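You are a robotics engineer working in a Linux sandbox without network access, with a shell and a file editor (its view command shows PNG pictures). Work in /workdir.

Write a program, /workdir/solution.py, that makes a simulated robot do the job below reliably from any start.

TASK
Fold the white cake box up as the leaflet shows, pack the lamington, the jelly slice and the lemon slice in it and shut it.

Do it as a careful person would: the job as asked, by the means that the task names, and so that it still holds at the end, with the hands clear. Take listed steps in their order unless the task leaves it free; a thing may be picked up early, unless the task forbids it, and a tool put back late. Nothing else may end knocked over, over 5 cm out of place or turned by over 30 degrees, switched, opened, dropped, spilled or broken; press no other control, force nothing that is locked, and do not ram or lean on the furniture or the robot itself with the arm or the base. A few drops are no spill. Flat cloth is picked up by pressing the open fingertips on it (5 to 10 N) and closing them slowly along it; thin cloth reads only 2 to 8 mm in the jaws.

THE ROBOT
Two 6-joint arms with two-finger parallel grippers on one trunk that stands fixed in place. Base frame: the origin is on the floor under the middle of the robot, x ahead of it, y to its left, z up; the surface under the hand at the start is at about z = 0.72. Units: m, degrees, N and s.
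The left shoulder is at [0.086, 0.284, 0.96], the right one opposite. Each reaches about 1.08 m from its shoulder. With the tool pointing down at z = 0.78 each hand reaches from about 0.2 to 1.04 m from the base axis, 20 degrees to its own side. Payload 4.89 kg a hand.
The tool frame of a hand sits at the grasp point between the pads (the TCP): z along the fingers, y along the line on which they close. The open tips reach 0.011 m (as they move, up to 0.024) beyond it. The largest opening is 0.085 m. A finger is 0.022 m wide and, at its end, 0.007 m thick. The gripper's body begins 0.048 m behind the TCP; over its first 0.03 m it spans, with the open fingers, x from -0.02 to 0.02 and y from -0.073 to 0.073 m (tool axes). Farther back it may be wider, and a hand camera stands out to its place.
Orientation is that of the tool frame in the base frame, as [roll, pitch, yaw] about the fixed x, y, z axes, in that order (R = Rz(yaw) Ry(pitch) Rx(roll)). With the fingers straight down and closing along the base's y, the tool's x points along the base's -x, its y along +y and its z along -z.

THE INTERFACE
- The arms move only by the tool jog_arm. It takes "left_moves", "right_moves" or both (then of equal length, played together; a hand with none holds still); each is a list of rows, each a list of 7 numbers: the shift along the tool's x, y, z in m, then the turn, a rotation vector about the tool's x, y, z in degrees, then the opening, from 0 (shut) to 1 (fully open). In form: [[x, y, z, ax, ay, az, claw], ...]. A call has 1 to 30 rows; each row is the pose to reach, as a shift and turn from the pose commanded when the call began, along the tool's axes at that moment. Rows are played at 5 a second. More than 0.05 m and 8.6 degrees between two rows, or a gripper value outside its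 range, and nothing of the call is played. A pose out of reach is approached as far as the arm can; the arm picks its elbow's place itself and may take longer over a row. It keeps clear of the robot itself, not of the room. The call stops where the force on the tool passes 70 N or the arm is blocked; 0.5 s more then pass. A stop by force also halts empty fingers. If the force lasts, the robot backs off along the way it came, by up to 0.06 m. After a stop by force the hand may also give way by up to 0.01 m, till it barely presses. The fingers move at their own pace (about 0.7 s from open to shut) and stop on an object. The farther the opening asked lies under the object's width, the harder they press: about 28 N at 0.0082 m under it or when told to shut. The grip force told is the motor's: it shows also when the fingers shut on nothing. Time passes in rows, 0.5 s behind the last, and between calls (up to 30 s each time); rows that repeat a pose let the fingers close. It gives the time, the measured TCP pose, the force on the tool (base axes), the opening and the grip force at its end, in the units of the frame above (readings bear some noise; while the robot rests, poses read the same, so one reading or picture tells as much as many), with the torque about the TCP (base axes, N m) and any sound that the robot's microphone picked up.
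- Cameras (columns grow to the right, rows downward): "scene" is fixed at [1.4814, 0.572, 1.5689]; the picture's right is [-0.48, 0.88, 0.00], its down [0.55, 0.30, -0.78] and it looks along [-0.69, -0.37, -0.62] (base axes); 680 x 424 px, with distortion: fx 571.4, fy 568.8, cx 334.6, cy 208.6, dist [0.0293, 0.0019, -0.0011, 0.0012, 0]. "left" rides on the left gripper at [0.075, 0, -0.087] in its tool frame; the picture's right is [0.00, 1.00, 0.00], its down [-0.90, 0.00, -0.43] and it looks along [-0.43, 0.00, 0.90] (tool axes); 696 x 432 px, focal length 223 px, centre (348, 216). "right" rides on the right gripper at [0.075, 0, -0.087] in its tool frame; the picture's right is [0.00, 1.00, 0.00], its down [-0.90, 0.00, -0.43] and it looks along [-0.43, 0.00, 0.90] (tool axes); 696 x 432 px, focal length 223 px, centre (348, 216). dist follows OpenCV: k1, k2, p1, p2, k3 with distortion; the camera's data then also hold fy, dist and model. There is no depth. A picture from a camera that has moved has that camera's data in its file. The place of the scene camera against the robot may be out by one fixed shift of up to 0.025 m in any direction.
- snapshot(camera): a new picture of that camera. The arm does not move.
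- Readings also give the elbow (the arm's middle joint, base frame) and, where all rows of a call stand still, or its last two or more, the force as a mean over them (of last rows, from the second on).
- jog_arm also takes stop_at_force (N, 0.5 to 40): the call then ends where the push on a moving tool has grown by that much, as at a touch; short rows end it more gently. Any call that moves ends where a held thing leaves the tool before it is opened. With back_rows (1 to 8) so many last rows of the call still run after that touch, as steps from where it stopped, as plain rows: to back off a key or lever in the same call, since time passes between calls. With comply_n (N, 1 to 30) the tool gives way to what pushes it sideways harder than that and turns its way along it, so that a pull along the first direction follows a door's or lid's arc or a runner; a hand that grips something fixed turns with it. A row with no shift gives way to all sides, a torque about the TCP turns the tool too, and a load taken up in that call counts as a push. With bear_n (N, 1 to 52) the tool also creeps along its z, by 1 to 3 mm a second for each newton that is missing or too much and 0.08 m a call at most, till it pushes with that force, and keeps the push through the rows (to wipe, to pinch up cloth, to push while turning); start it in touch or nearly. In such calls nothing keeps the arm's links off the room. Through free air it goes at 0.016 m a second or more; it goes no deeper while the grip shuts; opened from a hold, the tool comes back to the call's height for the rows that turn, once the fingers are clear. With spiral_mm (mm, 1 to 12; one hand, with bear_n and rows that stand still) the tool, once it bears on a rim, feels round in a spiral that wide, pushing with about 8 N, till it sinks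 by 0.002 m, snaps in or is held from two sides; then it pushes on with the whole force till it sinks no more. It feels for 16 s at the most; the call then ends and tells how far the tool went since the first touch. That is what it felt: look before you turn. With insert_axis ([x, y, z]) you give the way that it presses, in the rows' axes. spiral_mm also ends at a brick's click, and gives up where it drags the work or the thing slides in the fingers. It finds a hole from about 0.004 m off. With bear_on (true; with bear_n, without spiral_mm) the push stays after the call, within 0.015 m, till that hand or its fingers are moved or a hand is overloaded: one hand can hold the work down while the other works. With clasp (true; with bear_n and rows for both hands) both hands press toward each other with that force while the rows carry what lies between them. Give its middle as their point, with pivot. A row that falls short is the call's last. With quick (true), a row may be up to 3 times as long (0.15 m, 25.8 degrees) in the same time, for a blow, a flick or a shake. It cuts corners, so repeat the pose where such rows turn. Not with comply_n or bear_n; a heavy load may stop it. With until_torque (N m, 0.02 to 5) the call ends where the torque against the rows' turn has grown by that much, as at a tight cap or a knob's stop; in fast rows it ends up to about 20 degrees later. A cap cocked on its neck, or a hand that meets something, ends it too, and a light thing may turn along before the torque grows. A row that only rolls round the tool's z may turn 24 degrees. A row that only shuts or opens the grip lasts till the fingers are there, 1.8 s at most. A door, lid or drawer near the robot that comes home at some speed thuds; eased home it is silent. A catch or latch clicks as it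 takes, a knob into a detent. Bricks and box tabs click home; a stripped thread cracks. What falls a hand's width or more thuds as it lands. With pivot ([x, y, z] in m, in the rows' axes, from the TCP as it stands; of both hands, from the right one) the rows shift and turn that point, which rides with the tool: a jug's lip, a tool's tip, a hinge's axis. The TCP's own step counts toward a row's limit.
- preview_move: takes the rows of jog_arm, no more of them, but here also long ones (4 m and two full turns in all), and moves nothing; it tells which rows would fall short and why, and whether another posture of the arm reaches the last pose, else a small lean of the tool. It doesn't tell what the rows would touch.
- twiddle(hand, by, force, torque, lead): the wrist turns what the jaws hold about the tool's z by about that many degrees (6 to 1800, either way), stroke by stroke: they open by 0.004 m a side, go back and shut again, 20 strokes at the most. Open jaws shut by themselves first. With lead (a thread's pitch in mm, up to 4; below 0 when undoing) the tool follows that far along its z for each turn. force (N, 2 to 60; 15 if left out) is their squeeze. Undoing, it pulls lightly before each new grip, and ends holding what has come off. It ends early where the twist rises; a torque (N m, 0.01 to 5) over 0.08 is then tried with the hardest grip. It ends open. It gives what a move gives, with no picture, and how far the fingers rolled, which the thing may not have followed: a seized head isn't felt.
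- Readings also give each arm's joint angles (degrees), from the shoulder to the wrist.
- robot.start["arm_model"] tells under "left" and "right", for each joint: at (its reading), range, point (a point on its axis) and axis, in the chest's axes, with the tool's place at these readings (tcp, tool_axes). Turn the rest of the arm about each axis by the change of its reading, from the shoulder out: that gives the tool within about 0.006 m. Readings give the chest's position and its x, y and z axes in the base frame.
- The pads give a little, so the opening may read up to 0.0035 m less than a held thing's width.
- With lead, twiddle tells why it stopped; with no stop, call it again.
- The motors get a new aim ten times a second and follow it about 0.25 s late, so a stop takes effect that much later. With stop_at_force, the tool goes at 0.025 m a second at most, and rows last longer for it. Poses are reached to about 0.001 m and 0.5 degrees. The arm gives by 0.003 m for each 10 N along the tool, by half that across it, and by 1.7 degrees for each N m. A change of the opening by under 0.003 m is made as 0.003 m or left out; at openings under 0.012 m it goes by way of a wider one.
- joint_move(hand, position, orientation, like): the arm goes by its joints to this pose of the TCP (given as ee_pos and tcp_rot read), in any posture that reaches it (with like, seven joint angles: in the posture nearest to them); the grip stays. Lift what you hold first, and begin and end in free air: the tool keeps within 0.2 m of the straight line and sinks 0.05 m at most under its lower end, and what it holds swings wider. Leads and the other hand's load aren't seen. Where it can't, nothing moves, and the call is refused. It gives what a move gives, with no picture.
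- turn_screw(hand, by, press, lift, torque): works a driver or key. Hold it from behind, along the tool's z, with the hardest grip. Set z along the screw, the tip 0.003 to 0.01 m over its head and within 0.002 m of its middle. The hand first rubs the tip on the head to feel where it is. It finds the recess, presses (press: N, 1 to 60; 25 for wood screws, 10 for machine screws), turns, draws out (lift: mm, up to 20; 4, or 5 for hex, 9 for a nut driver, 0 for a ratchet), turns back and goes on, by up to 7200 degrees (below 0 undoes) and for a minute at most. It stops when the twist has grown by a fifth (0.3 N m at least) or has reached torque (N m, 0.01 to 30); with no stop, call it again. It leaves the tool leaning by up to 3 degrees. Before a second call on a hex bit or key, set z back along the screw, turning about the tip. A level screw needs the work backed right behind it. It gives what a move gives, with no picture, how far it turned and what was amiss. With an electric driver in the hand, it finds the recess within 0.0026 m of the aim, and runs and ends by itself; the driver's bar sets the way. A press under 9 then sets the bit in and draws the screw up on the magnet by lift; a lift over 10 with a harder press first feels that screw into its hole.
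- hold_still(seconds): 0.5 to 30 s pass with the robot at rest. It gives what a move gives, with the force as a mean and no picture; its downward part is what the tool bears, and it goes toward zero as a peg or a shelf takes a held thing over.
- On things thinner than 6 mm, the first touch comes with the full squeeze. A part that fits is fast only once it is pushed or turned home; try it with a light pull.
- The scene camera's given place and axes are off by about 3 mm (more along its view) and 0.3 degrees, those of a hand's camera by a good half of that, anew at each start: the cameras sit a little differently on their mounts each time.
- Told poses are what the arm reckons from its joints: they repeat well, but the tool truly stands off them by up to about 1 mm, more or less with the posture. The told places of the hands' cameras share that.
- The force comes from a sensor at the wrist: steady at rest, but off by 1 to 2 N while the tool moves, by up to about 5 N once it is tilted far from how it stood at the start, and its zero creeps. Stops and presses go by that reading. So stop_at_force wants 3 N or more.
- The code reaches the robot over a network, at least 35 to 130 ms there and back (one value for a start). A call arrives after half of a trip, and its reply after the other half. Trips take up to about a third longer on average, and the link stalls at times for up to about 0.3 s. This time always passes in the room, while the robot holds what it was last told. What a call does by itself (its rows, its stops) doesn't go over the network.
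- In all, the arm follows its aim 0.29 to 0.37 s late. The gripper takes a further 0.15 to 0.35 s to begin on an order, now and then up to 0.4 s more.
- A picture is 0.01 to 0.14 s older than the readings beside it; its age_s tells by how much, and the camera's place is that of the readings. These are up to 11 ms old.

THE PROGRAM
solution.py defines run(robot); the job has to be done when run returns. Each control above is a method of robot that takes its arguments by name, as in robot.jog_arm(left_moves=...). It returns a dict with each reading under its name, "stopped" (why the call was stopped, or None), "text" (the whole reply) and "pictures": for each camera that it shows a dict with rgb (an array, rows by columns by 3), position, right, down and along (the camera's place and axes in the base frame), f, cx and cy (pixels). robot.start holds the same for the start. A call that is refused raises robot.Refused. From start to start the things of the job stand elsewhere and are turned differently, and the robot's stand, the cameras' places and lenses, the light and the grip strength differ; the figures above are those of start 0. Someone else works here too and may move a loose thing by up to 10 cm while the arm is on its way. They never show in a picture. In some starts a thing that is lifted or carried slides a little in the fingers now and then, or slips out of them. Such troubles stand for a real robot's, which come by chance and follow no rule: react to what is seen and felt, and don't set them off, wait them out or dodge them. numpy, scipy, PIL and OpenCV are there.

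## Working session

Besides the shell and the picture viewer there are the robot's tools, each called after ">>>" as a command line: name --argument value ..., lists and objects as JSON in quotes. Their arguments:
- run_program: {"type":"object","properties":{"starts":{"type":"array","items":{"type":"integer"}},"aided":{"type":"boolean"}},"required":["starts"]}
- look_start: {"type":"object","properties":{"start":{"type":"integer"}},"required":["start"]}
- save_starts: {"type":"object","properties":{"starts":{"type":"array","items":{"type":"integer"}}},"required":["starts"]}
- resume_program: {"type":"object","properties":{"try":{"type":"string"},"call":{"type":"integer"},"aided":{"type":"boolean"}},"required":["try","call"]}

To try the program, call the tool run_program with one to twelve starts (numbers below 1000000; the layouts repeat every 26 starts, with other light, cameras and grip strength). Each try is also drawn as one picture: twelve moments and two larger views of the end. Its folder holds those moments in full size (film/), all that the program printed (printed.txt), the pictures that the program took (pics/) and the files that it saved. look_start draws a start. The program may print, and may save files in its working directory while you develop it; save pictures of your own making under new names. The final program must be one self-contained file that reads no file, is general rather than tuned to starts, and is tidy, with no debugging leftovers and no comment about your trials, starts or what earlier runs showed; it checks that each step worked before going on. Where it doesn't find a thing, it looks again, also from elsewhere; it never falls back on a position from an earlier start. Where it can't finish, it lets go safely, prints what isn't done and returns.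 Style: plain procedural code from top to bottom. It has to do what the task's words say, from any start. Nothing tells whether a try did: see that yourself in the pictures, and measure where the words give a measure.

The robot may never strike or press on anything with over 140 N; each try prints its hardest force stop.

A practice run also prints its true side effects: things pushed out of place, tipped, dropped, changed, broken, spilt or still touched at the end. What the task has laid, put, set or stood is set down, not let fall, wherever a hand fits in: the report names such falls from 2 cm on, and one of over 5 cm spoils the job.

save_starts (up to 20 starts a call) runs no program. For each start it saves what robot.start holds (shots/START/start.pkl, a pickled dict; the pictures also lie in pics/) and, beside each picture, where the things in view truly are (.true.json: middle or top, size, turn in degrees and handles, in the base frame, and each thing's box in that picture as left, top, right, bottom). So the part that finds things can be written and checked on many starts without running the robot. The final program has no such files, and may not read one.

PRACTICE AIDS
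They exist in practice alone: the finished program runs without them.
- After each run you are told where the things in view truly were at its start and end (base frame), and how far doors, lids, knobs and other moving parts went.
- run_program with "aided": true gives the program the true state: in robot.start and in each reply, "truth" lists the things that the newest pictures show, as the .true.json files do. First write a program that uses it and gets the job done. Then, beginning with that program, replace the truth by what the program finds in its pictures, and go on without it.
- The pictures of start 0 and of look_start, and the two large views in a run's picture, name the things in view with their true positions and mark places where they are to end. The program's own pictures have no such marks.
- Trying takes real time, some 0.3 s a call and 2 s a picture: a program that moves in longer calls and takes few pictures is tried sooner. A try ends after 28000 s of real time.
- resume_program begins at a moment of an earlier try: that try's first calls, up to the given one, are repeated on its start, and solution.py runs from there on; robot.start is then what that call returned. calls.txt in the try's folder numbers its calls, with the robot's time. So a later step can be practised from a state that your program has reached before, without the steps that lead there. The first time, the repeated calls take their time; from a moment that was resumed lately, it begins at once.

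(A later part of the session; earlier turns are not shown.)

>>> run_program --starts '[0,1,3,4,7,8,9,11,13,15,21,22]' --aided true

```text
start 0: the program ran to its end; ended at 63 s after 37 calls; force stops 0; side effects: none; picture: runs/034_start0/film.png
truly, at the start (base frame, m): white cake box middle [0.63, 0.129, 0.721], turned 111.0 degrees; lamington middle [0.946, 0.124, 0.743], turned 146.0 degrees; white cake box inside top [0.628, 0.129, 0.723], turned 111.0 degrees; jelly slice middle [0.9, 0.065, 0.742], turned 139.0 degrees; lemon slice middle [0.854, 0.006, 0.742], turned 144.0 degrees; cake box leaflet middle [0.645, -0.236, 0.853], turned -174.0 degrees; white cake box right front ear middle [0.697, 0.27, 0.721], turned to -0.0 degrees (shut 90.0, open 0.0); white cake box right side middle [0.592, 0.231, 0.721], turned to -0.0 degrees (shut 90.0, open 0.0); white cake box left back ear middle [0.563, -0.011, 0.721], turned to 0.0 degrees (shut 90.0, open 0.0); white cake box left lid wing middle [0.454, -0.041, 0.721], turned to 0.0 degrees (shut 90.0, open 0.0); white cake box right back ear middle [0.487, 0.191, 0.721], turned to 0.0 degrees (shut 90.0, open 0.0); white cake box left side middle [0.668, 0.028, 0.721], turned to -0.0 degrees (shut 90.0, open 0.0); white cake box lid middle [0.423, 0.051, 0.721], turned to 0.0 degrees (shut 90.0, open 0.0); white cake box front wall middle [0.736, 0.169, 0.721], turned to -0.0 degrees (shut 90.0, open 0.0); white cake box back wall middle [0.524, 0.089, 0.721], turned to -0.0 degrees (shut 90.0, open 0.0); white cake box wall top middle [0.764, 0.18, 0.721], turned to -0.0 degrees (shut 90.0, open 0.0)
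truly, at the end (base frame, m): white cake box middle [0.63, 0.129, 0.721], turned 111.0 degrees; lamington middle [0.946, 0.124, 0.743], turned 146.0 degrees; white cake box inside top [0.628, 0.129, 0.723], turned 111.0 degrees; jelly slice middle [0.9, 0.065, 0.742], turned 139.0 degrees; lemon slice middle [0.854, 0.006, 0.742], turned 144.0 degrees; cake box leaflet middle [0.645, -0.236, 0.853], turned -174.0 degrees; white cake box right side middle [0.592, 0.231, 0.721], turned to -0.0 degrees (shut 90.0, open 0.0); white cake box right back ear middle [0.487, 0.191, 0.721], turned to 0.0 degrees (shut 90.0, open 0.0); white cake box right front ear middle [0.697, 0.27, 0.721], turned to -0.0 degrees (shut 90.0, open 0.0); white cake box right lid wing middle [0.385, 0.141, 0.721], turned to 0.0 degrees (shut 90.0, open 0.0); white cake box back wall middle [0.524, 0.089, 0.721], turned to -0.0 degrees (shut 90.0, open 0.0); white cake box front wall middle [0.736, 0.169, 0.721], turned to -0.0 degrees (shut 90.0, open 0.0); white cake box wall top middle [0.764, 0.18, 0.721], turned to -0.0 degrees (shut 90.0, open 0.0); white cake box lid middle [0.423, 0.051, 0.721], turned to 0.0 degrees (shut 90.0, open 0.0); white cake box left lid wing middle [0.454, -0.041, 0.721], turned to 0.0 degrees (shut 90.0, open 0.0); white cake box inner wall middle [0.792, 0.19, 0.721], turned to -0.0 degrees (shut 90.0, open 0.0)
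truly, parts that move: white cake box right front ear turns from 90 (shut) to 0 (open) degrees: -0 at the start, -0 to -0 on the way, -0 at the end; white cake box right side turns from 90 (shut) to 0 (open) degrees: -0 at the start, -0 to -0 on the way, -0 at the end; white cake box left back ear turns from 90 (shut) to 0 (open) degrees: 0 at the start, 0 to 0 on the way, 0 at the end; white cake box left lid wing turns from 90 (shut) to 0 (open) degrees: 0 at the start, 0 to 0 on the way, 0 at the end; white cake box right back ear turns from 90 (shut) to 0 (open) degrees: 0 at the start, 0 to 0 on the way, 0 at the end; white cake box left side turns from 90 (shut) to 0 (open) degrees: -0 at the start, -0 to -0 on the way, -0 at the end; white cake box lid turns from 90 (shut) to 0 (open) degrees: 0 at the start, 0 to 0 on the way, 0 at the end; white cake box front wall turns from 90 (shut) to 0 (open) degrees: -0 at the start, -0 to -0 on the way, -0 at the end
18 travel dip 0.0 3
20 travel dip 0.0 3
24 travel dip 0.0 3
28 travel dip 0.0 3
32 travel dip 0.0 3
38 travel dip 0.0 3
41 travel dip 0.0 3
45 travel dip 0.0 3
49 travel dip 2.5 3
52 travel dip 0.0 3
56 travel dip 0.0 3
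60 travel dip 1.6 3

start 1: the program ran to its end; ended at 67 s after 37 calls; force stops 0; side effects: none; picture: runs/034_start1/film.png
truly, at the start (base frame, m): white cake box middle [0.637, 0.049, 0.721], turned 58.0 degrees; lamington middle [1.039, 0.031, 0.743], turned 155.0 degrees; white cake box inside top [0.635, 0.05, 0.723], turned 58.0 degrees; jelly slice middle [1.002, -0.035, 0.742], turned 148.0 degrees; lemon slice middle [0.966, -0.1, 0.742], turned 153.0 degrees; cake box leaflet middle [0.653, -0.267, 0.853], turned -173.0 degrees; white cake box right lid wing middle [0.498, 0.251, 0.721], turned to 0.0 degrees (shut 90.0, open 0.0); white cake box right back ear middle [0.598, 0.2, 0.721], turned to 0.0 degrees (shut 90.0, open 0.0); white cake box lid middle [0.449, 0.166, 0.721], turned to 0.0 degrees (shut 90.0, open 0.0); white cake box back wall middle [0.541, 0.109, 0.721], turned to -0.0 degrees (shut 90.0, open 0.0); white cake box right side middle [0.694, 0.141, 0.721], turned to -0.0 degrees (shut 90.0, open 0.0); white cake box lid flap middle [0.361, 0.221, 0.721], turned to 0.0 degrees (shut 90.0, open 0.0); dusting cloth middle [0.822, -0.562, 0.773], its own corners [[0.719, -0.455, 0.774], [0.713, -0.659, 0.773], [0.919, -0.666, 0.773], [0.925, -0.461, 0.774]], 100% lying open; white cake box left lid wing middle [0.394, 0.085, 0.721], turned to 0.0 degrees (shut 90.0, open 0.0); white cake box left back ear middle [0.484, 0.017, 0.721], turned to 0.0 degrees (shut 90.0, open 0.0); white cake box right front ear middle [0.789, 0.081, 0.721], turned to -0.0 degrees (shut 90.0, open 0.0)
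truly, at the end (base frame, m): white cake box middle [0.637, 0.049, 0.721], turned 58.0 degrees; lamington middle [1.039, 0.031, 0.743], turned 155.0 degrees; white cake box inside top [0.635, 0.05, 0.723], turned 58.0 degrees; jelly slice middle [1.002, -0.035, 0.742], turned 148.0 degrees; lemon slice middle [0.966, -0.1, 0.742], turned 153.0 degrees; cake box leaflet middle [0.653, -0.267, 0.853], turned -173.0 degrees; white cake box right lid wing middle [0.498, 0.251, 0.721], turned to 0.0 degrees (shut 90.0, open 0.0); white cake box right back ear middle [0.598, 0.2, 0.721], turned to 0.0 degrees (shut 90.0, open 0.0); white cake box lid middle [0.449, 0.166, 0.721], turned to 0.0 degrees (shut 90.0, open 0.0); white cake box lid flap middle [0.361, 0.221, 0.721], turned to 0.0 degrees (shut 90.0, open 0.0); white cake box back wall middle [0.541, 0.109, 0.721], turned to -0.0 degrees (shut 90.0, open 0.0); white cake box right side middle [0.694, 0.141, 0.721], turned to -0.0 degrees (shut 90.0, open 0.0); white cake box left lid wing middle [0.394, 0.085, 0.721], turned to 0.0 degrees (shut 90.0, open 0.0); white cake box left front ear middle [0.675, -0.102, 0.721], turned to -0.0 degrees (shut 90.0, open 0.0); white cake box left side middle [0.58, -0.043, 0.721], turned to -0.0 degrees (shut 90.0, open 0.0)
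truly, parts that move: white cake box right lid wing turns from 90 (shut) to 0 (open) degrees: 0 at the start, 0 to 0 on the way, 0 at the end; white cake box right back ear turns from 90 (shut) to 0 (open) degrees: 0 at the start, 0 to 0 on the way, 0 at the end; white cake box lid turns from 90 (shut) to 0 (open) degrees: 0 at the start, 0 to 0 on the way, 0 at the end; white cake box back wall turns from 90 (shut) to 0 (open) degrees: -0 at the start, -0 to -0 on the way, -0 at the end; white cake box right side turns from 90 (shut) to 0 (open) degrees: -0 at the start, -0 to -0 on the way, -0 at the end; white cake box lid flap turns from 90 (shut) to 0 (open) degrees: 0 at the start, 0 to 0 on the way, 0 at the end; white cake box left lid wing turns from 90 (shut) to 0 (open) degrees: 0 at the start, 0 to 0 on the way, 0 at the end; white cake box left back ear turns from 90 (shut) to 0 (open) degrees: 0 at the start, 0 to 0 on the way, 0 at the end
19 travel dip 0.0 3
22 travel dip 0.0 3
26 travel dip 0.0 3
30 travel dip 0.0 3
34 travel dip 0.0 3
40 travel dip 0.0 3
44 travel dip 0.0 3
47 travel dip 0.0 3
52 travel dip 0.0 3
55 travel dip 0.0 3
59 travel dip 0.0 3
63 travel dip 0.0 3

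start 3: the program ran to its end; ended at 67 s after 37 calls; force stops 0; side effects: none; picture: runs/034_start3/film.png
truly, at the start (base frame, m): white cake box middle [0.667, 0.008, 0.721], turned 47.0 degrees; lamington middle [1.04, -0.093, 0.743], turned 11.0 degrees; white cake box inside top [0.666, 0.009, 0.723], turned 47.0 degrees; jelly slice middle [1.031, -0.019, 0.742], turned 4.0 degrees; lemon slice middle [1.023, 0.056, 0.742], turned 9.0 degrees; white cake box right lid wing middle [0.57, 0.232, 0.721], turned to 0.0 degrees (shut 90.0, open 0.0); white cake box lid middle [0.505, 0.159, 0.721], turned to 0.0 degrees (shut 90.0, open 0.0); white cake box right back ear middle [0.658, 0.163, 0.721], turned to 0.0 degrees (shut 90.0, open 0.0); cake box leaflet middle [0.616, -0.332, 0.853], turned 179.0 degrees; white cake box lid flap middle [0.43, 0.229, 0.721], turned to 0.0 degrees (shut 90.0, open 0.0); white cake box back wall middle [0.584, 0.085, 0.721], turned to -0.0 degrees (shut 90.0, open 0.0); white cake box left lid wing middle [0.436, 0.09, 0.721], turned to 0.0 degrees (shut 90.0, open 0.0); white cake box left side middle [0.593, -0.071, 0.721], turned to -0.0 degrees (shut 90.0, open 0.0); white cake box right side middle [0.741, 0.087, 0.721], turned to -0.0 degrees (shut 90.0, open 0.0); white cake box left front ear middle [0.675, -0.148, 0.721], turned to -0.0 degrees (shut 90.0, open 0.0); white cake box left back ear middle [0.511, 0.006, 0.721], turned to 0.0 degrees (shut 90.0, open 0.0)
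truly, at the end (base frame, m): white cake box middle [0.667, 0.008, 0.721], turned 47.0 degrees; lamington middle [1.04, -0.093, 0.743], turned 11.0 degrees; white cake box inside top [0.666, 0.009, 0.723], turned 47.0 degrees; jelly slice middle [1.031, -0.019, 0.742], turned 4.0 degrees; lemon slice middle [1.023, 0.056, 0.742], turned 9.0 degrees; cake box leaflet middle [0.616, -0.332, 0.853], turned 179.0 degrees; white cake box right lid wing middle [0.57, 0.232, 0.721], turned to 0.0 degrees (shut 90.0, open 0.0); white cake box lid flap middle [0.43, 0.229, 0.721], turned to 0.0 degrees (shut 90.0, open 0.0); white cake box lid middle [0.505, 0.159, 0.721], turned to 0.0 degrees (shut 90.0, open 0.0); white cake box right back ear middle [0.658, 0.163, 0.721], turned to 0.0 degrees (shut 90.0, open 0.0); white cake box left front ear middle [0.675, -0.148, 0.721], turned to -0.0 degrees (shut 90.0, open 0.0); white cake box back wall middle [0.584, 0.085, 0.721], turned to -0.0 degrees (shut 90.0, open 0.0); white cake box left lid wing middle [0.436, 0.09, 0.721], turned to 0.0 degrees (shut 90.0, open 0.0); white cake box left side middle [0.593, -0.071, 0.721], turned to -0.0 degrees (shut 90.0, open 0.0)
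truly, parts that move: white cake box right lid wing turns from 90 (shut) to 0 (open) degrees: 0 at the start, 0 to 0 on the way, 0 at the end; white cake box lid turns from 90 (shut) to 0 (open) degrees: 0 at the start, 0 to 0 on the way, 0 at the end; white cake box right back ear turns from 90 (shut) to 0 (open) degrees: 0 at the start, 0 to 0 on the way, 0 at the end; white cake box lid flap turns from 90 (shut) to 0 (open) degrees: 0 at the start, 0 to 0 on the way, 0 at the end; white cake box back wall turns from 90 (shut) to 0 (open) degrees: -0 at the start, -0 to -0 on the way, -0 at the end; white cake box left lid wing turns from 90 (shut) to 0 (open) degrees: 0 at the start, 0 to 0 on the way, 0 at the end; white cake box left side turns from 90 (shut) to 0 (open) degrees: -0 at the start, -0 to -0 on the way, -0 at the end; white cake box right side turns from 90 (shut) to 0 (open) degrees: -0 at the start, -0 to -0 on the way, -0 at the end
18 travel dip 0.0 3
21 travel dip 0.0 3
25 travel dip 0.0 3
29 travel dip 0.0 3
33 travel dip 0.0 3
39 travel dip 0.0 3
43 travel dip 0.0 3
47 travel dip 0.0 3
51 travel dip 0.0 3
55 travel dip 0.0 3
59 travel dip 0.0 3
63 travel dip 0.0 3

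start 4: the program ran to its end; ended at 67 s after 37 calls; force stops 0; side effects: none; picture: runs/034_start4/film.png
truly, at the start (base frame, m): white cake box middle [0.721, 0.145, 0.721], turned 16.0 degrees; lamington middle [0.987, 0.142, 0.743], turned 28.0 degrees; white cake box inside top [0.721, 0.146, 0.723], turned 16.0 degrees; jelly slice middle [0.957, 0.211, 0.742], turned 21.0 degrees; lemon slice middle [0.927, 0.279, 0.742], turned 26.0 degrees; cake box leaflet middle [0.659, -0.255, 0.853], turned -180.0 degrees; white cake box left lid wing middle [0.566, 0.334, 0.721], turned to 0.0 degrees (shut 90.0, open 0.0); white cake box lid flap middle [0.632, 0.457, 0.721], turned to -0.0 degrees (shut 90.0, open 0.0); white cake box lid middle [0.66, 0.357, 0.721], turned to 0.0 degrees (shut 90.0, open 0.0); white cake box left back ear middle [0.586, 0.223, 0.721], turned to 0.0 degrees (shut 90.0, open 0.0); white cake box left front ear middle [0.648, 0.007, 0.721], turned to -0.0 degrees (shut 90.0, open 0.0); white cake box back wall middle [0.69, 0.254, 0.721], turned to -0.0 degrees (shut 90.0, open 0.0); white cake box inner wall middle [0.769, -0.021, 0.721], turned to -0.0 degrees (shut 90.0, open 0.0); white cake box wall top middle [0.761, 0.007, 0.721], turned to -0.0 degrees (shut 90.0, open 0.0); white cake box right lid wing middle [0.753, 0.388, 0.721], turned to 0.0 degrees (shut 90.0, open 0.0); white cake box front wall middle [0.752, 0.036, 0.721], turned to -0.0 degrees (shut 90.0, open 0.0)
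truly, at the end (base frame, m): white cake box middle [0.721, 0.145, 0.721], turned 16.0 degrees; lamington middle [0.987, 0.142, 0.743], turned 28.0 degrees; white cake box inside top [0.721, 0.146, 0.723], turned 16.0 degrees; jelly slice middle [0.957, 0.211, 0.742], turned 21.0 degrees; lemon slice middle [0.927, 0.279, 0.742], turned 26.0 degrees; cake box leaflet middle [0.659, -0.255, 0.853], turned -180.0 degrees; white cake box left lid wing middle [0.566, 0.334, 0.721], turned to 0.0 degrees (shut 90.0, open 0.0); white cake box left back ear middle [0.586, 0.223, 0.721], turned to 0.0 degrees (shut 90.0, open 0.0); white cake box lid middle [0.66, 0.357, 0.721], turned to 0.0 degrees (shut 90.0, open 0.0); white cake box lid flap middle [0.632, 0.457, 0.721], turned to -0.0 degrees (shut 90.0, open 0.0); white cake box back wall middle [0.69, 0.254, 0.721], turned to -0.0 degrees (shut 90.0, open 0.0); white cake box left side middle [0.617, 0.115, 0.721], turned to -0.0 degrees (shut 90.0, open 0.0); white cake box right lid wing middle [0.753, 0.388, 0.721], turned to 0.0 degrees (shut 90.0, open 0.0); white cake box right back ear middle [0.794, 0.283, 0.721], turned to 0.0 degrees (shut 90.0, open 0.0); dusting cloth middle [0.822, -0.512, 0.773], its own corners [[0.719, -0.405, 0.774], [0.713, -0.609, 0.773], [0.919, -0.616, 0.773], [0.925, -0.411, 0.774]], 100% lying open
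truly, parts that move: white cake box left lid wing turns from 90 (shut) to 0 (open) degrees: 0 at the start, 0 to 0 on the way, 0 at the end; white cake box lid flap turns from 90 (shut) to 0 (open) degrees: -0 at the start, -0 to -0 on the way, -0 at the end; white cake box lid turns from 90 (shut) to 0 (open) degrees: 0 at the start, 0 to 0 on the way, 0 at the end; white cake box left back ear turns from 90 (shut) to 0 (open) degrees: 0 at the start, 0 to 0 on the way, 0 at the end; white cake box left front ear turns from 90 (shut) to 0 (open) degrees: -0 at the start, -0 to -0 on the way, -0 at the end; white cake box back wall turns from 90 (shut) to 0 (open) degrees: -0 at the start, -0 to -0 on the way, -0 at the end; white cake box inner wall turns from 90 (shut) to 0 (open) degrees: -0 at the start, -0 to -0 on the way, -0 at the end; white cake box wall top turns from 90 (shut) to 0 (open) degrees: -0 at the start, -0 to -0 on the way, -0 at the end
18 travel dip 0.0 3
21 travel dip 0.0 3
25 travel dip 0.0 3
29 travel dip 0.0 3
33 travel dip 0.0 3
39 travel dip 0.0 3
43 travel dip 0.0 3
47 travel dip 0.0 3
51 travel dip 0.0 3
55 travel dip 0.0 3
59 travel dip 0.0 3
63 travel dip 0.0 3

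start 7: the program ran to its end; ended at 68 s after 37 calls; force stops 0; side effects: none; picture: runs/034_start7/film.png
truly, at the start (base frame, m): white cake box middle [0.747, 0.223, 0.721], turned 63.0 degrees; lamington middle [0.968, 0.081, 0.743], turned -37.0 degrees; white cake box inside top [0.746, 0.224, 0.723], turned 63.0 degrees; jelly slice middle [1.017, 0.138, 0.742], turned -44.0 degrees; lemon slice middle [1.066, 0.195, 0.742], turned -39.0 degrees; white cake box lid middle [0.55, 0.324, 0.721], turned to 0.0 degrees (shut 90.0, open 0.0); white cake box right lid wing middle [0.591, 0.413, 0.721], turned to 0.0 degrees (shut 90.0, open 0.0); white cake box back wall middle [0.646, 0.275, 0.721], turned to -0.0 degrees (shut 90.0, open 0.0); white cake box lid flap middle [0.458, 0.371, 0.721], turned to 0.0 degrees (shut 90.0, open 0.0); white cake box right back ear middle [0.696, 0.371, 0.721], turned to 0.0 degrees (shut 90.0, open 0.0); white cake box left lid wing middle [0.503, 0.239, 0.721], turned to 0.0 degrees (shut 90.0, open 0.0); white cake box left back ear middle [0.598, 0.178, 0.721], turned to 0.0 degrees (shut 90.0, open 0.0); cake box leaflet middle [0.726, -0.176, 0.853], turned -176.0 degrees; white cake box right side middle [0.796, 0.32, 0.721], turned to -0.0 degrees (shut 90.0, open 0.0); white cake box left side middle [0.698, 0.127, 0.721], turned to -0.0 degrees (shut 90.0, open 0.0); white cake box front wall middle [0.848, 0.172, 0.721], turned to -0.0 degrees (shut 90.0, open 0.0)
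truly, at the end (base frame, m): white cake box middle [0.747, 0.223, 0.721], turned 63.0 degrees; lamington middle [0.968, 0.081, 0.743], turned -37.0 degrees; white cake box inside top [0.746, 0.224, 0.723], turned 63.0 degrees; jelly slice middle [1.017, 0.138, 0.742], turned -44.0 degrees; lemon slice middle [1.066, 0.195, 0.742], turned -39.0 degrees; white cake box lid middle [0.55, 0.324, 0.721], turned to 0.0 degrees (shut 90.0, open 0.0); white cake box lid flap middle [0.458, 0.371, 0.721], turned to 0.0 degrees (shut 90.0, open 0.0); white cake box left lid wing middle [0.503, 0.239, 0.721], turned to 0.0 degrees (shut 90.0, open 0.0); white cake box right lid wing middle [0.591, 0.413, 0.721], turned to 0.0 degrees (shut 90.0, open 0.0); white cake box back wall middle [0.646, 0.275, 0.721], turned to -0.0 degrees (shut 90.0, open 0.0); cake box leaflet middle [0.726, -0.176, 0.853], turned -176.0 degrees; white cake box left back ear middle [0.598, 0.178, 0.721], turned to 0.0 degrees (shut 90.0, open 0.0); white cake box right back ear middle [0.696, 0.371, 0.721], turned to 0.0 degrees (shut 90.0, open 0.0); white cake box left side middle [0.698, 0.127, 0.721], turned to -0.0 degrees (shut 90.0, open 0.0); white cake box right side middle [0.796, 0.32, 0.721], turned to -0.0 degrees (shut 90.0, open 0.0)
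truly, parts that move: white cake box lid turns from 90 (shut) to 0 (open) degrees: 0 at the start, 0 to 0 on the way, 0 at the end; white cake box right lid wing turns from 90 (shut) to 0 (open) degrees: 0 at the start, 0 to 0 on the way, 0 at the end; white cake box back wall turns from 90 (shut) to 0 (open) degrees: -0 at the start, -0 to -0 on the way, -0 at the end; white cake box lid flap turns from 90 (shut) to 0 (open) degrees: 0 at the start, 0 to 0 on the way, 0 at the end; white cake box right back ear turns from 90 (shut) to 0 (open) degrees: 0 at the start, 0 to 0 on the way, 0 at the end; white cake box left lid wing turns from 90 (shut) to 0 (open) degrees: 0 at the start, 0 to 0 on the way, 0 at the end; white cake box left back ear turns from 90 (shut) to 0 (open) degrees: 0 at the start, 0 to 0 on the way, 0 at the end; white cake box right side turns from 90 (shut) to 0 (open) degrees: -0 at the start, -0 to -0 on the way, -0 at the end
18 travel dip 0.0 3
21 travel dip 0.0 3
25 travel dip 0.0 3
29 travel dip 0.0 3
33 travel dip 0.0 3
39 travel dip 0.0 3
42 travel dip 0.0 3
46 travel dip 0.0 3
50 travel dip 5.6 3
56 travel dip 0.0 3
59 travel dip 0.0 3
63 travel dip 4.7 3

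start 8: the program ran to its end; ended at 65 s after 37 calls; force stops 0; side effects: none; picture: runs/034_start8/film.png
truly, at the start (base frame, m): white cake box middle [0.685, 0.086, 0.721], turned 5.0 degrees; lamington middle [0.995, 0.187, 0.743], turned 51.0 degrees; white cake box inside top [0.685, 0.088, 0.723], turned 5.0 degrees; jelly slice middle [0.94, 0.238, 0.742], turned 44.0 degrees; lemon slice middle [0.885, 0.29, 0.742], turned 49.0 degrees; cake box leaflet middle [0.658, -0.242, 0.853], turned -177.0 degrees; white cake box left lid wing middle [0.568, 0.301, 0.721], turned to 0.0 degrees (shut 90.0, open 0.0); white cake box lid middle [0.666, 0.307, 0.721], turned to 0.0 degrees (shut 90.0, open 0.0); white cake box lid flap middle [0.657, 0.409, 0.721], turned to 0.0 degrees (shut 90.0, open 0.0); white cake box left front ear middle [0.588, -0.035, 0.721], turned to -0.0 degrees (shut 90.0, open 0.0); white cake box right lid wing middle [0.763, 0.318, 0.721], turned to 0.0 degrees (shut 90.0, open 0.0); white cake box back wall middle [0.676, 0.199, 0.721], turned to -0.0 degrees (shut 90.0, open 0.0); white cake box inner wall middle [0.701, -0.086, 0.721], turned to -0.0 degrees (shut 90.0, open 0.0); white cake box left back ear middle [0.568, 0.189, 0.721], turned to 0.0 degrees (shut 90.0, open 0.0); white cake box wall top middle [0.698, -0.057, 0.721], turned to -0.0 degrees (shut 90.0, open 0.0); white cake box front wall middle [0.695, -0.027, 0.721], turned to -0.0 degrees (shut 90.0, open 0.0)
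truly, at the end (base frame, m): white cake box middle [0.685, 0.086, 0.721], turned 5.0 degrees; lamington middle [0.995, 0.187, 0.743], turned 51.0 degrees; white cake box inside top [0.685, 0.088, 0.723], turned 5.0 degrees; jelly slice middle [0.94, 0.238, 0.742], turned 44.0 degrees; lemon slice middle [0.885, 0.29, 0.742], turned 49.0 degrees; cake box leaflet middle [0.658, -0.242, 0.853], turned -177.0 degrees; white cake box left lid wing middle [0.568, 0.301, 0.721], turned to 0.0 degrees (shut 90.0, open 0.0); white cake box lid middle [0.666, 0.307, 0.721], turned to 0.0 degrees (shut 90.0, open 0.0); white cake box left back ear middle [0.568, 0.189, 0.721], turned to 0.0 degrees (shut 90.0, open 0.0); white cake box lid flap middle [0.657, 0.409, 0.721], turned to 0.0 degrees (shut 90.0, open 0.0); white cake box back wall middle [0.676, 0.199, 0.721], turned to -0.0 degrees (shut 90.0, open 0.0); white cake box right lid wing middle [0.763, 0.318, 0.721], turned to 0.0 degrees (shut 90.0, open 0.0); white cake box left side middle [0.578, 0.077, 0.721], turned to -0.0 degrees (shut 90.0, open 0.0); white cake box right back ear middle [0.783, 0.208, 0.721], turned to 0.0 degrees (shut 90.0, open 0.0); white cake box left front ear middle [0.588, -0.035, 0.721], turned to -0.0 degrees (shut 90.0, open 0.0); white cake box inner wall middle [0.701, -0.086, 0.721], turned to -0.0 degrees (shut 90.0, open 0.0)
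truly, parts that move: white cake box left lid wing turns from 90 (shut) to 0 (open) degrees: 0 at the start, 0 to 0 on the way, 0 at the end; white cake box lid turns from 90 (shut) to 0 (open) degrees: 0 at the start, 0 to 0 on the way, 0 at the end; white cake box lid flap turns from 90 (shut) to 0 (open) degrees: 0 at the start, 0 to 0 on the way, 0 at the end; white cake box left front ear turns from 90 (shut) to 0 (open) degrees: -0 at the start, -0 to -0 on the way, -0 at the end; white cake box right lid wing turns from 90 (shut) to 0 (open) degrees: 0 at the start, 0 to 0 on the way, 0 at the end; white cake box back wall turns from 90 (shut) to 0 (open) degrees: -0 at the start, -0 to -0 on the way, -0 at the end; white cake box inner wall turns from 90 (shut) to 0 (open) degrees: -0 at the start, -0 to -0 on the way, -0 at the end; white cake box left back ear turns from 90 (shut) to 0 (open) degrees: 0 at the start, 0 to 0 on the way, 0 at the end
18 travel dip 0.0 3
21 travel dip 0.0 3
25 travel dip 0.0 3
29 travel dip 0.0 3
32 travel dip 0.0 3
38 travel dip 0.0 3
42 travel dip 0.0 3
46 travel dip 0.0 3
50 travel dip 1.1 3
54 travel dip 0.0 3
58 travel dip 0.0 3
61 travel dip 0.3 3

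start 9: the program ran to its end; ended at 66 s after 37 calls; force stops 0; side effects: none; picture: runs/034_start9/film.png
truly, at the start (base frame, m): white cake box middle [0.807, -0.166, 0.721], turned 155.0 degrees; lamington middle [0.904, 0.185, 0.743], turned 114.0 degrees; white cake box inside top [0.807, -0.168, 0.723], turned 155.0 degrees; jelly slice middle [0.833, 0.16, 0.742], turned 107.0 degrees; lemon slice middle [0.762, 0.135, 0.742], turned 112.0 degrees; white cake box right back ear middle [0.663, -0.224, 0.721], turned to 0.0 degrees (shut 90.0, open 0.0); white cake box right lid wing middle [0.625, -0.33, 0.721], turned to 0.0 degrees (shut 90.0, open 0.0); white cake box back wall middle [0.76, -0.269, 0.721], turned to -0.0 degrees (shut 90.0, open 0.0); white cake box lid middle [0.716, -0.367, 0.721], turned to 0.0 degrees (shut 90.0, open 0.0); white cake box right side middle [0.709, -0.121, 0.721], turned to -0.0 degrees (shut 90.0, open 0.0); small serving board middle [0.833, 0.16, 0.725], turned 110.0 degrees; white cake box lid flap middle [0.673, -0.461, 0.721], turned to 0.0 degrees (shut 90.0, open 0.0); white cake box left lid wing middle [0.803, -0.411, 0.721], turned to 0.0 degrees (shut 90.0, open 0.0); white cake box left back ear middle [0.859, -0.313, 0.721], turned to 0.0 degrees (shut 90.0, open 0.0); white cake box right front ear middle [0.756, -0.019, 0.721], turned to -0.0 degrees (shut 90.0, open 0.0); white cake box left side middle [0.906, -0.211, 0.721], turned to -0.0 degrees (shut 90.0, open 0.0)
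truly, at the end (base frame, m): white cake box middle [0.807, -0.166, 0.721], turned 155.0 degrees; lamington middle [0.904, 0.185, 0.743], turned 114.0 degrees; white cake box inside top [0.807, -0.168, 0.723], turned 155.0 degrees; jelly slice middle [0.833, 0.16, 0.742], turned 107.0 degrees; lemon slice middle [0.762, 0.135, 0.742], turned 112.0 degrees; white cake box right lid wing middle [0.625, -0.33, 0.721], turned to 0.0 degrees (shut 90.0, open 0.0); white cake box right back ear middle [0.663, -0.224, 0.721], turned to 0.0 degrees (shut 90.0, open 0.0); white cake box lid middle [0.716, -0.367, 0.721], turned to 0.0 degrees (shut 90.0, open 0.0); white cake box lid flap middle [0.673, -0.461, 0.721], turned to 0.0 degrees (shut 90.0, open 0.0); white cake box back wall middle [0.76, -0.269, 0.721], turned to -0.0 degrees (shut 90.0, open 0.0); white cake box right side middle [0.709, -0.121, 0.721], turned to -0.0 degrees (shut 90.0, open 0.0); white cake box left lid wing middle [0.803, -0.411, 0.721], turned to 0.0 degrees (shut 90.0, open 0.0)
truly, parts that move: white cake box right back ear turns from 90 (shut) to 0 (open) degrees: 0 at the start, 0 to 0 on the way, 0 at the end; white cake box right lid wing turns from 90 (shut) to 0 (open) degrees: 0 at the start, 0 to 0 on the way, 0 at the end; white cake box back wall turns from 90 (shut) to 0 (open) degrees: -0 at the start, -0 to -0 on the way, -0 at the end; white cake box lid turns from 90 (shut) to 0 (open) degrees: 0 at the start, 0 to 0 on the way, 0 at the end; white cake box right side turns from 90 (shut) to 0 (open) degrees: -0 at the start, -0 to -0 on the way, -0 at the end; white cake box lid flap turns from 90 (shut) to 0 (open) degrees: 0 at the start, 0 to 0 on the way, 0 at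 the end; white cake box left lid wing turns from 90 (shut) to 0 (open) degrees: 0 at the start, 0 to 0 on the way, 0 at the end; white cake box left back ear turns from 90 (shut) to 0 (open) degrees: 0 at the start, 0 to 0 on the way, 0 at the end
18 travel dip 0.0 3
21 travel dip 0.0 3
26 travel dip 0.0 3
30 travel dip 0.0 3
34 travel dip 0.0 3
40 travel dip 0.0 3
44 travel dip 0.0 3
47 travel dip 0.0 3
51 travel dip 0.0 3
55 travel dip 0.0 3
59 travel dip 0.0 3
62 travel dip 0.0 3

start 11: the program ran to its end; ended at 66 s after 37 calls; force stops 0; side effects: none; picture: runs/034_start11/film.png
truly, at the start (base frame, m): white cake box middle [0.766, -0.252, 0.721], turned -166.0 degrees; lamington middle [0.838, 0.185, 0.743], turned 57.0 degrees; white cake box inside top [0.766, -0.254, 0.723], turned -166.0 degrees; jelly slice middle [0.778, 0.23, 0.742], turned 50.0 degrees; lemon slice middle [0.719, 0.276, 0.742], turned 55.0 degrees; small serving board middle [0.778, 0.23, 0.725], turned 53.0 degrees; white cake box right side middle [0.661, -0.278, 0.721], turned to -0.0 degrees (shut 90.0, open 0.0); white cake box right back ear middle [0.687, -0.387, 0.721], turned to 0.0 degrees (shut 90.0, open 0.0); white cake box back wall middle [0.792, -0.362, 0.721], turned to -0.0 degrees (shut 90.0, open 0.0); white cake box right front ear middle [0.634, -0.168, 0.721], turned to -0.0 degrees (shut 90.0, open 0.0); white cake box front wall middle [0.739, -0.142, 0.721], turned to -0.0 degrees (shut 90.0, open 0.0); white cake box right lid wing middle [0.724, -0.494, 0.721], turned to 0.0 degrees (shut 90.0, open 0.0); white cake box left side middle [0.871, -0.227, 0.721], turned to -0.0 degrees (shut 90.0, open 0.0); white cake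 box wall top middle [0.732, -0.113, 0.721], turned to -0.0 degrees (shut 90.0, open 0.0); white cake box lid middle [0.818, -0.467, 0.721], turned to 0.0 degrees (shut 90.0, open 0.0); white cake box left back ear middle [0.897, -0.336, 0.721], turned to 0.0 degrees (shut 90.0, open 0.0)
truly, at the end (base frame, m): white cake box middle [0.766, -0.252, 0.721], turned -166.0 degrees; lamington middle [0.838, 0.185, 0.743], turned 57.0 degrees; white cake box inside top [0.766, -0.254, 0.723], turned -166.0 degrees; jelly slice middle [0.778, 0.23, 0.742], turned 50.0 degrees; lemon slice middle [0.719, 0.276, 0.742], turned 55.0 degrees; white cake box right side middle [0.661, -0.278, 0.721], turned to -0.0 degrees (shut 90.0, open 0.0); white cake box right back ear middle [0.687, -0.387, 0.721], turned to 0.0 degrees (shut 90.0, open 0.0); white cake box right front ear middle [0.634, -0.168, 0.721], turned to -0.0 degrees (shut 90.0, open 0.0); white cake box right lid wing middle [0.724, -0.494, 0.721], turned to 0.0 degrees (shut 90.0, open 0.0); small serving board middle [0.778, 0.23, 0.725], turned 53.0 degrees; white cake box back wall middle [0.792, -0.362, 0.721], turned to -0.0 degrees (shut 90.0, open 0.0); white cake box front wall middle [0.739, -0.142, 0.721], turned to -0.0 degrees (shut 90.0, open 0.0); white cake box wall top middle [0.732, -0.113, 0.721], turned to -0.0 degrees (shut 90.0, open 0.0)
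truly, parts that move: white cake box right side turns from 90 (shut) to 0 (open) degrees: -0 at the start, -0 to -0 on the way, -0 at the end; white cake box right back ear turns from 90 (shut) to 0 (open) degrees: 0 at the start, 0 to 0 on the way, 0 at the end; white cake box back wall turns from 90 (shut) to 0 (open) degrees: -0 at the start, -0 to -0 on the way, -0 at the end; white cake box right front ear turns from 90 (shut) to 0 (open) degrees: -0 at the start, -0 to -0 on the way, -0 at the end; white cake box front wall turns from 90 (shut) to 0 (open) degrees: -0 at the start, -0 to -0 on the way, -0 at the end; white cake box right lid wing turns from 90 (shut) to 0 (open) degrees: 0 at the start, 0 to 0 on the way, 0 at the end; white cake box left side turns from 90 (shut) to 0 (open) degrees: -0 at the start, -0 to -0 on the way, -0 at the end; white cake box wall top turns from 90 (shut) to 0 (open) degrees: -0 at the start, -0 to -0 on the way, -0 at the end
18 travel dip 0.0 3
22 travel dip 0.0 3
26 travel dip 0.0 3
30 travel dip 0.0 3
34 travel dip 0.0 3
40 travel dip 0.0 3
44 travel dip 0.0 3
47 travel dip 0.0 3
51 travel dip 0.0 3
55 travel dip 0.0 3
59 travel dip 0.0 3
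62 travel dip 0.0 3

start 13: the program ran to its end; ended at 66 s after 37 calls; force stops 0; side effects: none; picture: runs/034_start13/film.png
truly, at the start (base frame, m): white cake box middle [0.807, -0.226, 0.721], turned 134.0 degrees; lamington middle [0.941, 0.088, 0.743], turned 26.0 degrees; white cake box inside top [0.806, -0.227, 0.723], turned 134.0 degrees; jelly slice middle [0.913, 0.157, 0.742], turned 19.0 degrees; lemon slice middle [0.885, 0.227, 0.742], turned 24.0 degrees; white cake box right lid wing middle [0.577, -0.312, 0.721], turned to 0.0 degrees (shut 90.0, open 0.0); white cake box lid middle [0.648, -0.38, 0.721], turned to 0.0 degrees (shut 90.0, open 0.0); white cake box right back ear middle [0.651, -0.227, 0.721], turned to 0.0 degrees (shut 90.0, open 0.0); white cake box back wall middle [0.725, -0.305, 0.721], turned to -0.0 degrees (shut 90.0, open 0.0); white cake box lid flap middle [0.574, -0.452, 0.721], turned to 0.0 degrees (shut 90.0, open 0.0); white cake box left lid wing middle [0.713, -0.452, 0.721], turned to 0.0 degrees (shut 90.0, open 0.0); white cake box left back ear middle [0.801, -0.382, 0.721], turned to 0.0 degrees (shut 90.0, open 0.0); white cake box right side middle [0.732, -0.148, 0.721], turned to -0.0 degrees (shut 90.0, open 0.0); white cake box left side middle [0.882, -0.304, 0.721], turned to -0.0 degrees (shut 90.0, open 0.0); white cake box right front ear middle [0.813, -0.07, 0.721], turned to -0.0 degrees (shut 90.0, open 0.0)
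truly, at the end (base frame, m): white cake box middle [0.807, -0.226, 0.721], turned 134.0 degrees; lamington middle [0.941, 0.088, 0.743], turned 26.0 degrees; white cake box inside top [0.806, -0.227, 0.723], turned 134.0 degrees; jelly slice middle [0.913, 0.157, 0.742], turned 19.0 degrees; lemon slice middle [0.885, 0.227, 0.742], turned 24.0 degrees; white cake box right lid wing middle [0.577, -0.312, 0.721], turned to 0.0 degrees (shut 90.0, open 0.0); white cake box lid flap middle [0.574, -0.452, 0.721], turned to 0.0 degrees (shut 90.0, open 0.0); white cake box lid middle [0.648, -0.38, 0.721], turned to 0.0 degrees (shut 90.0, open 0.0); white cake box right back ear middle [0.651, -0.227, 0.721], turned to 0.0 degrees (shut 90.0, open 0.0); white cake box back wall middle [0.725, -0.305, 0.721], turned to -0.0 degrees (shut 90.0, open 0.0); white cake box left lid wing middle [0.713, -0.452, 0.721], turned to 0.0 degrees (shut 90.0, open 0.0); white cake box right side middle [0.732, -0.148, 0.721], turned to -0.0 degrees (shut 90.0, open 0.0); white cake box left back ear middle [0.801, -0.382, 0.721], turned to 0.0 degrees (shut 90.0, open 0.0)
truly, parts that move: white cake box right lid wing turns from 90 (shut) to 0 (open) degrees: 0 at the start, 0 to 0 on the way, 0 at the end; white cake box lid turns from 90 (shut) to 0 (open) degrees: 0 at the start, 0 to 0 on the way, 0 at the end; white cake box right back ear turns from 90 (shut) to 0 (open) degrees: 0 at the start, 0 to 0 on the way, 0 at the end; white cake box back wall turns from 90 (shut) to 0 (open) degrees: -0 at the start, -0 to -0 on the way, -0 at the end; white cake box lid flap turns from 90 (shut) to 0 (open) degrees: 0 at the start, 0 to 0 on the way, 0 at the end; white cake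 box left lid wing turns from 90 (shut) to 0 (open) degrees: 0 at the start, 0 to 0 on the way, 0 at the end; white cake box left back ear turns from 90 (shut) to 0 (open) degrees: 0 at the start, 0 to 0 on the way, 0 at the end; white cake box right side turns from 90 (shut) to 0 (open) degrees: -0 at the start, -0 to -0 on the way, -0 at the end
18 travel dip 0.0 3
21 travel dip 0.0 3
26 travel dip 0.0 3
30 travel dip 0.0 3
34 travel dip 0.0 3
40 travel dip 0.0 3
43 travel dip 0.0 3
47 travel dip 0.0 3
51 travel dip 0.0 3
55 travel dip 0.0 3
58 travel dip 0.0 3
62 travel dip 0.0 3

start 15: the program ran to its end; ended at 65 s after 37 calls; force stops 0; side effects: none; picture: runs/034_start15/film.png
truly, at the start (base frame, m): white cake box middle [0.834, -0.195, 0.721], turned 155.0 degrees; lamington middle [0.736, 0.073, 0.743], turned -52.0 degrees; white cake box inside top [0.833, -0.197, 0.723], turned 155.0 degrees; jelly slice middle [0.798, 0.115, 0.742], turned -59.0 degrees; lemon slice middle [0.86, 0.157, 0.742], turned -54.0 degrees; white cake box right back ear middle [0.688, -0.251, 0.721], turned to 0.0 degrees (shut 90.0, open 0.0); white cake box right lid wing middle [0.65, -0.357, 0.721], turned to 0.0 degrees (shut 90.0, open 0.0); white cake box back wall middle [0.785, -0.298, 0.721], turned to -0.0 degrees (shut 90.0, open 0.0); white cake box lid middle [0.739, -0.395, 0.721], turned to 0.0 degrees (shut 90.0, open 0.0); white cake box right side middle [0.736, -0.149, 0.721], turned to -0.0 degrees (shut 90.0, open 0.0); white cake box left lid wing middle [0.826, -0.44, 0.721], turned to 0.0 degrees (shut 90.0, open 0.0); white cake box left back ear middle [0.884, -0.343, 0.721], turned to 0.0 degrees (shut 90.0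, open 0.0); white cake box lid flap middle [0.695, -0.489, 0.721], turned to 0.0 degrees (shut 90.0, open 0.0); white cake box left side middle [0.932, -0.241, 0.721], turned to -0.0 degrees (shut 90.0, open 0.0); white cake box right front ear middle [0.784, -0.047, 0.721], turned to -0.0 degrees (shut 90.0, open 0.0); white cake box front wall middle [0.882, -0.093, 0.721], turned to -0.0 degrees (shut 90.0, open 0.0)
truly, at the end (base frame, m): white cake box middle [0.834, -0.195, 0.721], turned 155.0 degrees; lamington middle [0.736, 0.073, 0.743], turned -52.0 degrees; white cake box inside top [0.833, -0.197, 0.723], turned 155.0 degrees; jelly slice middle [0.798, 0.115, 0.742], turned -59.0 degrees; lemon slice middle [0.86, 0.157, 0.742], turned -54.0 degrees; white cake box right lid wing middle [0.65, -0.357, 0.721], turned to 0.0 degrees (shut 90.0, open 0.0); white cake box right back ear middle [0.688, -0.251, 0.721], turned to 0.0 degrees (shut 90.0, open 0.0); white cake box lid middle [0.739, -0.395, 0.721], turned to 0.0 degrees (shut 90.0, open 0.0); white cake box lid flap middle [0.695, -0.489, 0.721], turned to 0.0 degrees (shut 90.0, open 0.0); white cake box back wall middle [0.785, -0.298, 0.721], turned to -0.0 degrees (shut 90.0, open 0.0); white cake box right side middle [0.736, -0.149, 0.721], turned to -0.0 degrees (shut 90.0, open 0.0)
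truly, parts that move: white cake box right back ear turns from 90 (shut) to 0 (open) degrees: 0 at the start, 0 to 0 on the way, 0 at the end; white cake box right lid wing turns from 90 (shut) to 0 (open) degrees: 0 at the start, 0 to 0 on the way, 0 at the end; white cake box back wall turns from 90 (shut) to 0 (open) degrees: -0 at the start, -0 to -0 on the way, -0 at the end; white cake box lid turns from 90 (shut) to 0 (open) degrees: 0 at the start, 0 to 0 on the way, 0 at the end; white cake box right side turns from 90 (shut) to 0 (open) degrees: -0 at the start, -0 to -0 on the way, -0 at the end; white cake box left lid wing turns from 90 (shut) to 0 (open) degrees: 0 at the start, 0 to 0 on the way, 0 at the end; white cake box left back ear turns from 90 (shut) to 0 (open) degrees: 0 at the start, 0 to 0 on the way, 0 at the end; white cake box lid flap turns from 90 (shut) to 0 (open) degrees: 0 at the start, 0 to 0 on the way, 0 at the end
18 travel dip 0.0 3
21 travel dip 0.0 3
26 travel dip 0.0 3
29 travel dip 0.0 3
33 travel dip 0.0 3
39 travel dip 0.0 3
43 travel dip 0.0 3
47 travel dip 0.0 3
50 travel dip 0.0 3
54 travel dip 0.0 3
58 travel dip 0.0 3
62 travel dip 0.0 3

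start 21: the program ran to its end; ended at 65 s after 37 calls; force stops 0; side effects: none; picture: runs/034_start21/film.png
truly, at the start (base frame, m): white cake box middle [0.7, -0.149, 0.721], turned 164.0 degrees; lamington middle [0.798, 0.177, 0.743], turned 36.0 degrees; white cake box inside top [0.699, -0.15, 0.723], turned 164.0 degrees; jelly slice middle [0.758, 0.241, 0.742], turned 29.0 degrees; lemon slice middle [0.719, 0.305, 0.742], turned 34.0 degrees; white cake box back wall middle [0.668, -0.257, 0.721], turned to -0.0 degrees (shut 90.0, open 0.0); white cake box left side middle [0.803, -0.179, 0.721], turned to -0.0 degrees (shut 90.0, open 0.0); white cake box left back ear middle [0.772, -0.287, 0.721], turned to 0.0 degrees (shut 90.0, open 0.0); white cake box right side middle [0.596, -0.118, 0.721], turned to -0.0 degrees (shut 90.0, open 0.0); white cake box right back ear middle [0.564, -0.226, 0.721], turned to 0.0 degrees (shut 90.0, open 0.0); white cake box lid middle [0.638, -0.361, 0.721], turned to 0.0 degrees (shut 90.0, open 0.0); white cake box front wall middle [0.731, -0.04, 0.721], turned to -0.0 degrees (shut 90.0, open 0.0); white cake box left lid wing middle [0.73, -0.392, 0.721], turned to 0.0 degrees (shut 90.0, open 0.0); white cake box left front ear middle [0.835, -0.071, 0.721], turned to -0.0 degrees (shut 90.0, open 0.0); white cake box wall top middle [0.74, -0.011, 0.721], turned to -0.0 degrees (shut 90.0, open 0.0); white cake box right lid wing middle [0.543, -0.337, 0.721], turned to 0.0 degrees (shut 90.0, open 0.0)
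truly, at the end (base frame, m): white cake box middle [0.7, -0.149, 0.721], turned 164.0 degrees; lamington middle [0.798, 0.177, 0.743], turned 36.0 degrees; white cake box inside top [0.699, -0.15, 0.723], turned 164.0 degrees; jelly slice middle [0.758, 0.241, 0.742], turned 29.0 degrees; lemon slice middle [0.719, 0.305, 0.742], turned 34.0 degrees; white cake box right lid wing middle [0.543, -0.337, 0.721], turned to 0.0 degrees (shut 90.0, open 0.0); white cake box right back ear middle [0.564, -0.226, 0.721], turned to 0.0 degrees (shut 90.0, open 0.0); white cake box lid middle [0.638, -0.361, 0.721], turned to 0.0 degrees (shut 90.0, open 0.0); white cake box lid flap middle [0.609, -0.46, 0.721], turned to 0.0 degrees (shut 90.0, open 0.0); white cake box back wall middle [0.668, -0.257, 0.721], turned to -0.0 degrees (shut 90.0, open 0.0); white cake box left lid wing middle [0.73, -0.392, 0.721], turned to 0.0 degrees (shut 90.0, open 0.0); white cake box right side middle [0.596, -0.118, 0.721], turned to -0.0 degrees (shut 90.0, open 0.0); small serving board middle [0.758, 0.241, 0.725], turned 32.0 degrees; white cake box left back ear middle [0.772, -0.287, 0.721], turned to 0.0 degrees (shut 90.0, open 0.0)
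truly, parts that move: white cake box back wall turns from 90 (shut) to 0 (open) degrees: -0 at the start, -0 to -0 on the way, -0 at the end; white cake box left side turns from 90 (shut) to 0 (open) degrees: -0 at the start, -0 to -0 on the way, -0 at the end; white cake box left back ear turns from 90 (shut) to 0 (open) degrees: 0 at the start, 0 to 0 on the way, 0 at the end; white cake box right side turns from 90 (shut) to 0 (open) degrees: -0 at the start, -0 to -0 on the way, -0 at the end; white cake box right back ear turns from 90 (shut) to 0 (open) degrees: 0 at the start, 0 to 0 on the way, 0 at the end; white cake box lid turns from 90 (shut) to 0 (open) degrees: 0 at the start, 0 to 0 on the way, 0 at the end; white cake box front wall turns from 90 (shut) to 0 (open) degrees: -0 at the start, -0 to -0 on the way, -0 at the end; white cake box left lid wing turns from 90 (shut) to 0 (open) degrees: 0 at the start, 0 to 0 on the way, 0 at the end
18 travel dip 0.0 3
21 travel dip 0.0 3
26 travel dip 0.0 3
29 travel dip 0.0 3
33 travel dip 0.0 3
39 travel dip 0.0 3
43 travel dip 0.0 3
47 travel dip 0.0 3
50 travel dip 0.0 3
54 travel dip 0.0 3
58 travel dip 0.0 3
62 travel dip 0.0 3

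start 22: the program ran to its end; ended at 65 s after 37 calls; force stops 0; side effects: none; picture: runs/034_start22/film.png
truly, at the start (base frame, m): white cake box middle [0.609, -0.041, 0.721], turned 79.0 degrees; lamington middle [0.981, -0.174, 0.743], turned 169.0 degrees; white cake box inside top [0.608, -0.041, 0.723], turned 79.0 degrees; jelly slice middle [0.962, -0.246, 0.742], turned 162.0 degrees; lemon slice middle [0.943, -0.319, 0.742], turned 167.0 degrees; cake box leaflet middle [0.604, -0.352, 0.853], turned 178.0 degrees; white cake box right side middle [0.631, 0.065, 0.721], turned to -0.0 degrees (shut 90.0, open 0.0); white cake box right back ear middle [0.52, 0.087, 0.721], turned to 0.0 degrees (shut 90.0, open 0.0); white cake box right front ear middle [0.741, 0.043, 0.721], turned to -0.0 degrees (shut 90.0, open 0.0); white cake box right lid wing middle [0.408, 0.099, 0.721], turned to 0.0 degrees (shut 90.0, open 0.0); white cake box back wall middle [0.498, -0.019, 0.721], turned to -0.0 degrees (shut 90.0, open 0.0); white cake box left side middle [0.588, -0.147, 0.721], turned to -0.0 degrees (shut 90.0, open 0.0); white cake box left front ear middle [0.698, -0.169, 0.721], turned to -0.0 degrees (shut 90.0, open 0.0); white cake box front wall middle [0.72, -0.063, 0.721], turned to -0.0 degrees (shut 90.0, open 0.0); white cake box left back ear middle [0.478, -0.125, 0.721], turned to 0.0 degrees (shut 90.0, open 0.0); white cake box wall top middle [0.75, -0.069, 0.721], turned to -0.0 degrees (shut 90.0, open 0.0)
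truly, at the end (base frame, m): white cake box middle [0.609, -0.041, 0.721], turned 79.0 degrees; lamington middle [0.981, -0.174, 0.743], turned 169.0 degrees; white cake box inside top [0.608, -0.041, 0.723], turned 79.0 degrees; jelly slice middle [0.962, -0.246, 0.742], turned 162.0 degrees; lemon slice middle [0.943, -0.319, 0.742], turned 167.0 degrees; cake box leaflet middle [0.604, -0.352, 0.853], turned 178.0 degrees; white cake box left side middle [0.588, -0.147, 0.721], turned to -0.0 degrees (shut 90.0, open 0.0); white cake box left back ear middle [0.478, -0.125, 0.721], turned to 0.0 degrees (shut 90.0, open 0.0); white cake box left front ear middle [0.698, -0.169, 0.721], turned to -0.0 degrees (shut 90.0, open 0.0); white cake box right back ear middle [0.52, 0.087, 0.721], turned to 0.0 degrees (shut 90.0, open 0.0); white cake box right lid wing middle [0.408, 0.099, 0.721], turned to 0.0 degrees (shut 90.0, open 0.0); white cake box left lid wing middle [0.37, -0.093, 0.721], turned to 0.0 degrees (shut 90.0, open 0.0); white cake box right side middle [0.631, 0.065, 0.721], turned to -0.0 degrees (shut 90.0, open 0.0)
truly, parts that move: white cake box right side turns from 90 (shut) to 0 (open) degrees: -0 at the start, -0 to -0 on the way, -0 at the end; white cake box right back ear turns from 90 (shut) to 0 (open) degrees: 0 at the start, 0 to 0 on the way, 0 at the end; white cake box right front ear turns from 90 (shut) to 0 (open) degrees: -0 at the start, -0 to -0 on the way, -0 at the end; white cake box right lid wing turns from 90 (shut) to 0 (open) degrees: 0 at the start, 0 to 0 on the way, 0 at the end; white cake box back wall turns from 90 (shut) to 0 (open) degrees: -0 at the start, -0 to -0 on the way, -0 at the end; white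 cake box left side turns from 90 (shut) to 0 (open) degrees: -0 at the start, -0 to -0 on the way, -0 at the end; white cake box left front ear turns from 90 (shut) to 0 (open) degrees: -0 at the start, -0 to -0 on the way, -0 at the end; white cake box front wall turns from 90 (shut) to 0 (open) degrees: -0 at the start, -0 to -0 on the way, -0 at the end
18 travel dip 0.0 3
21 travel dip 0.0 3
24 travel dip 0.0 3
28 travel dip 0.0 3
32 travel dip 0.0 3
38 travel dip 0.0 3
42 travel dip 0.0 3
46 travel dip 0.0 3
50 travel dip 0.0 3
54 travel dip 0.0 3
57 travel dip 0.0 3
61 travel dip 0.0 3
```

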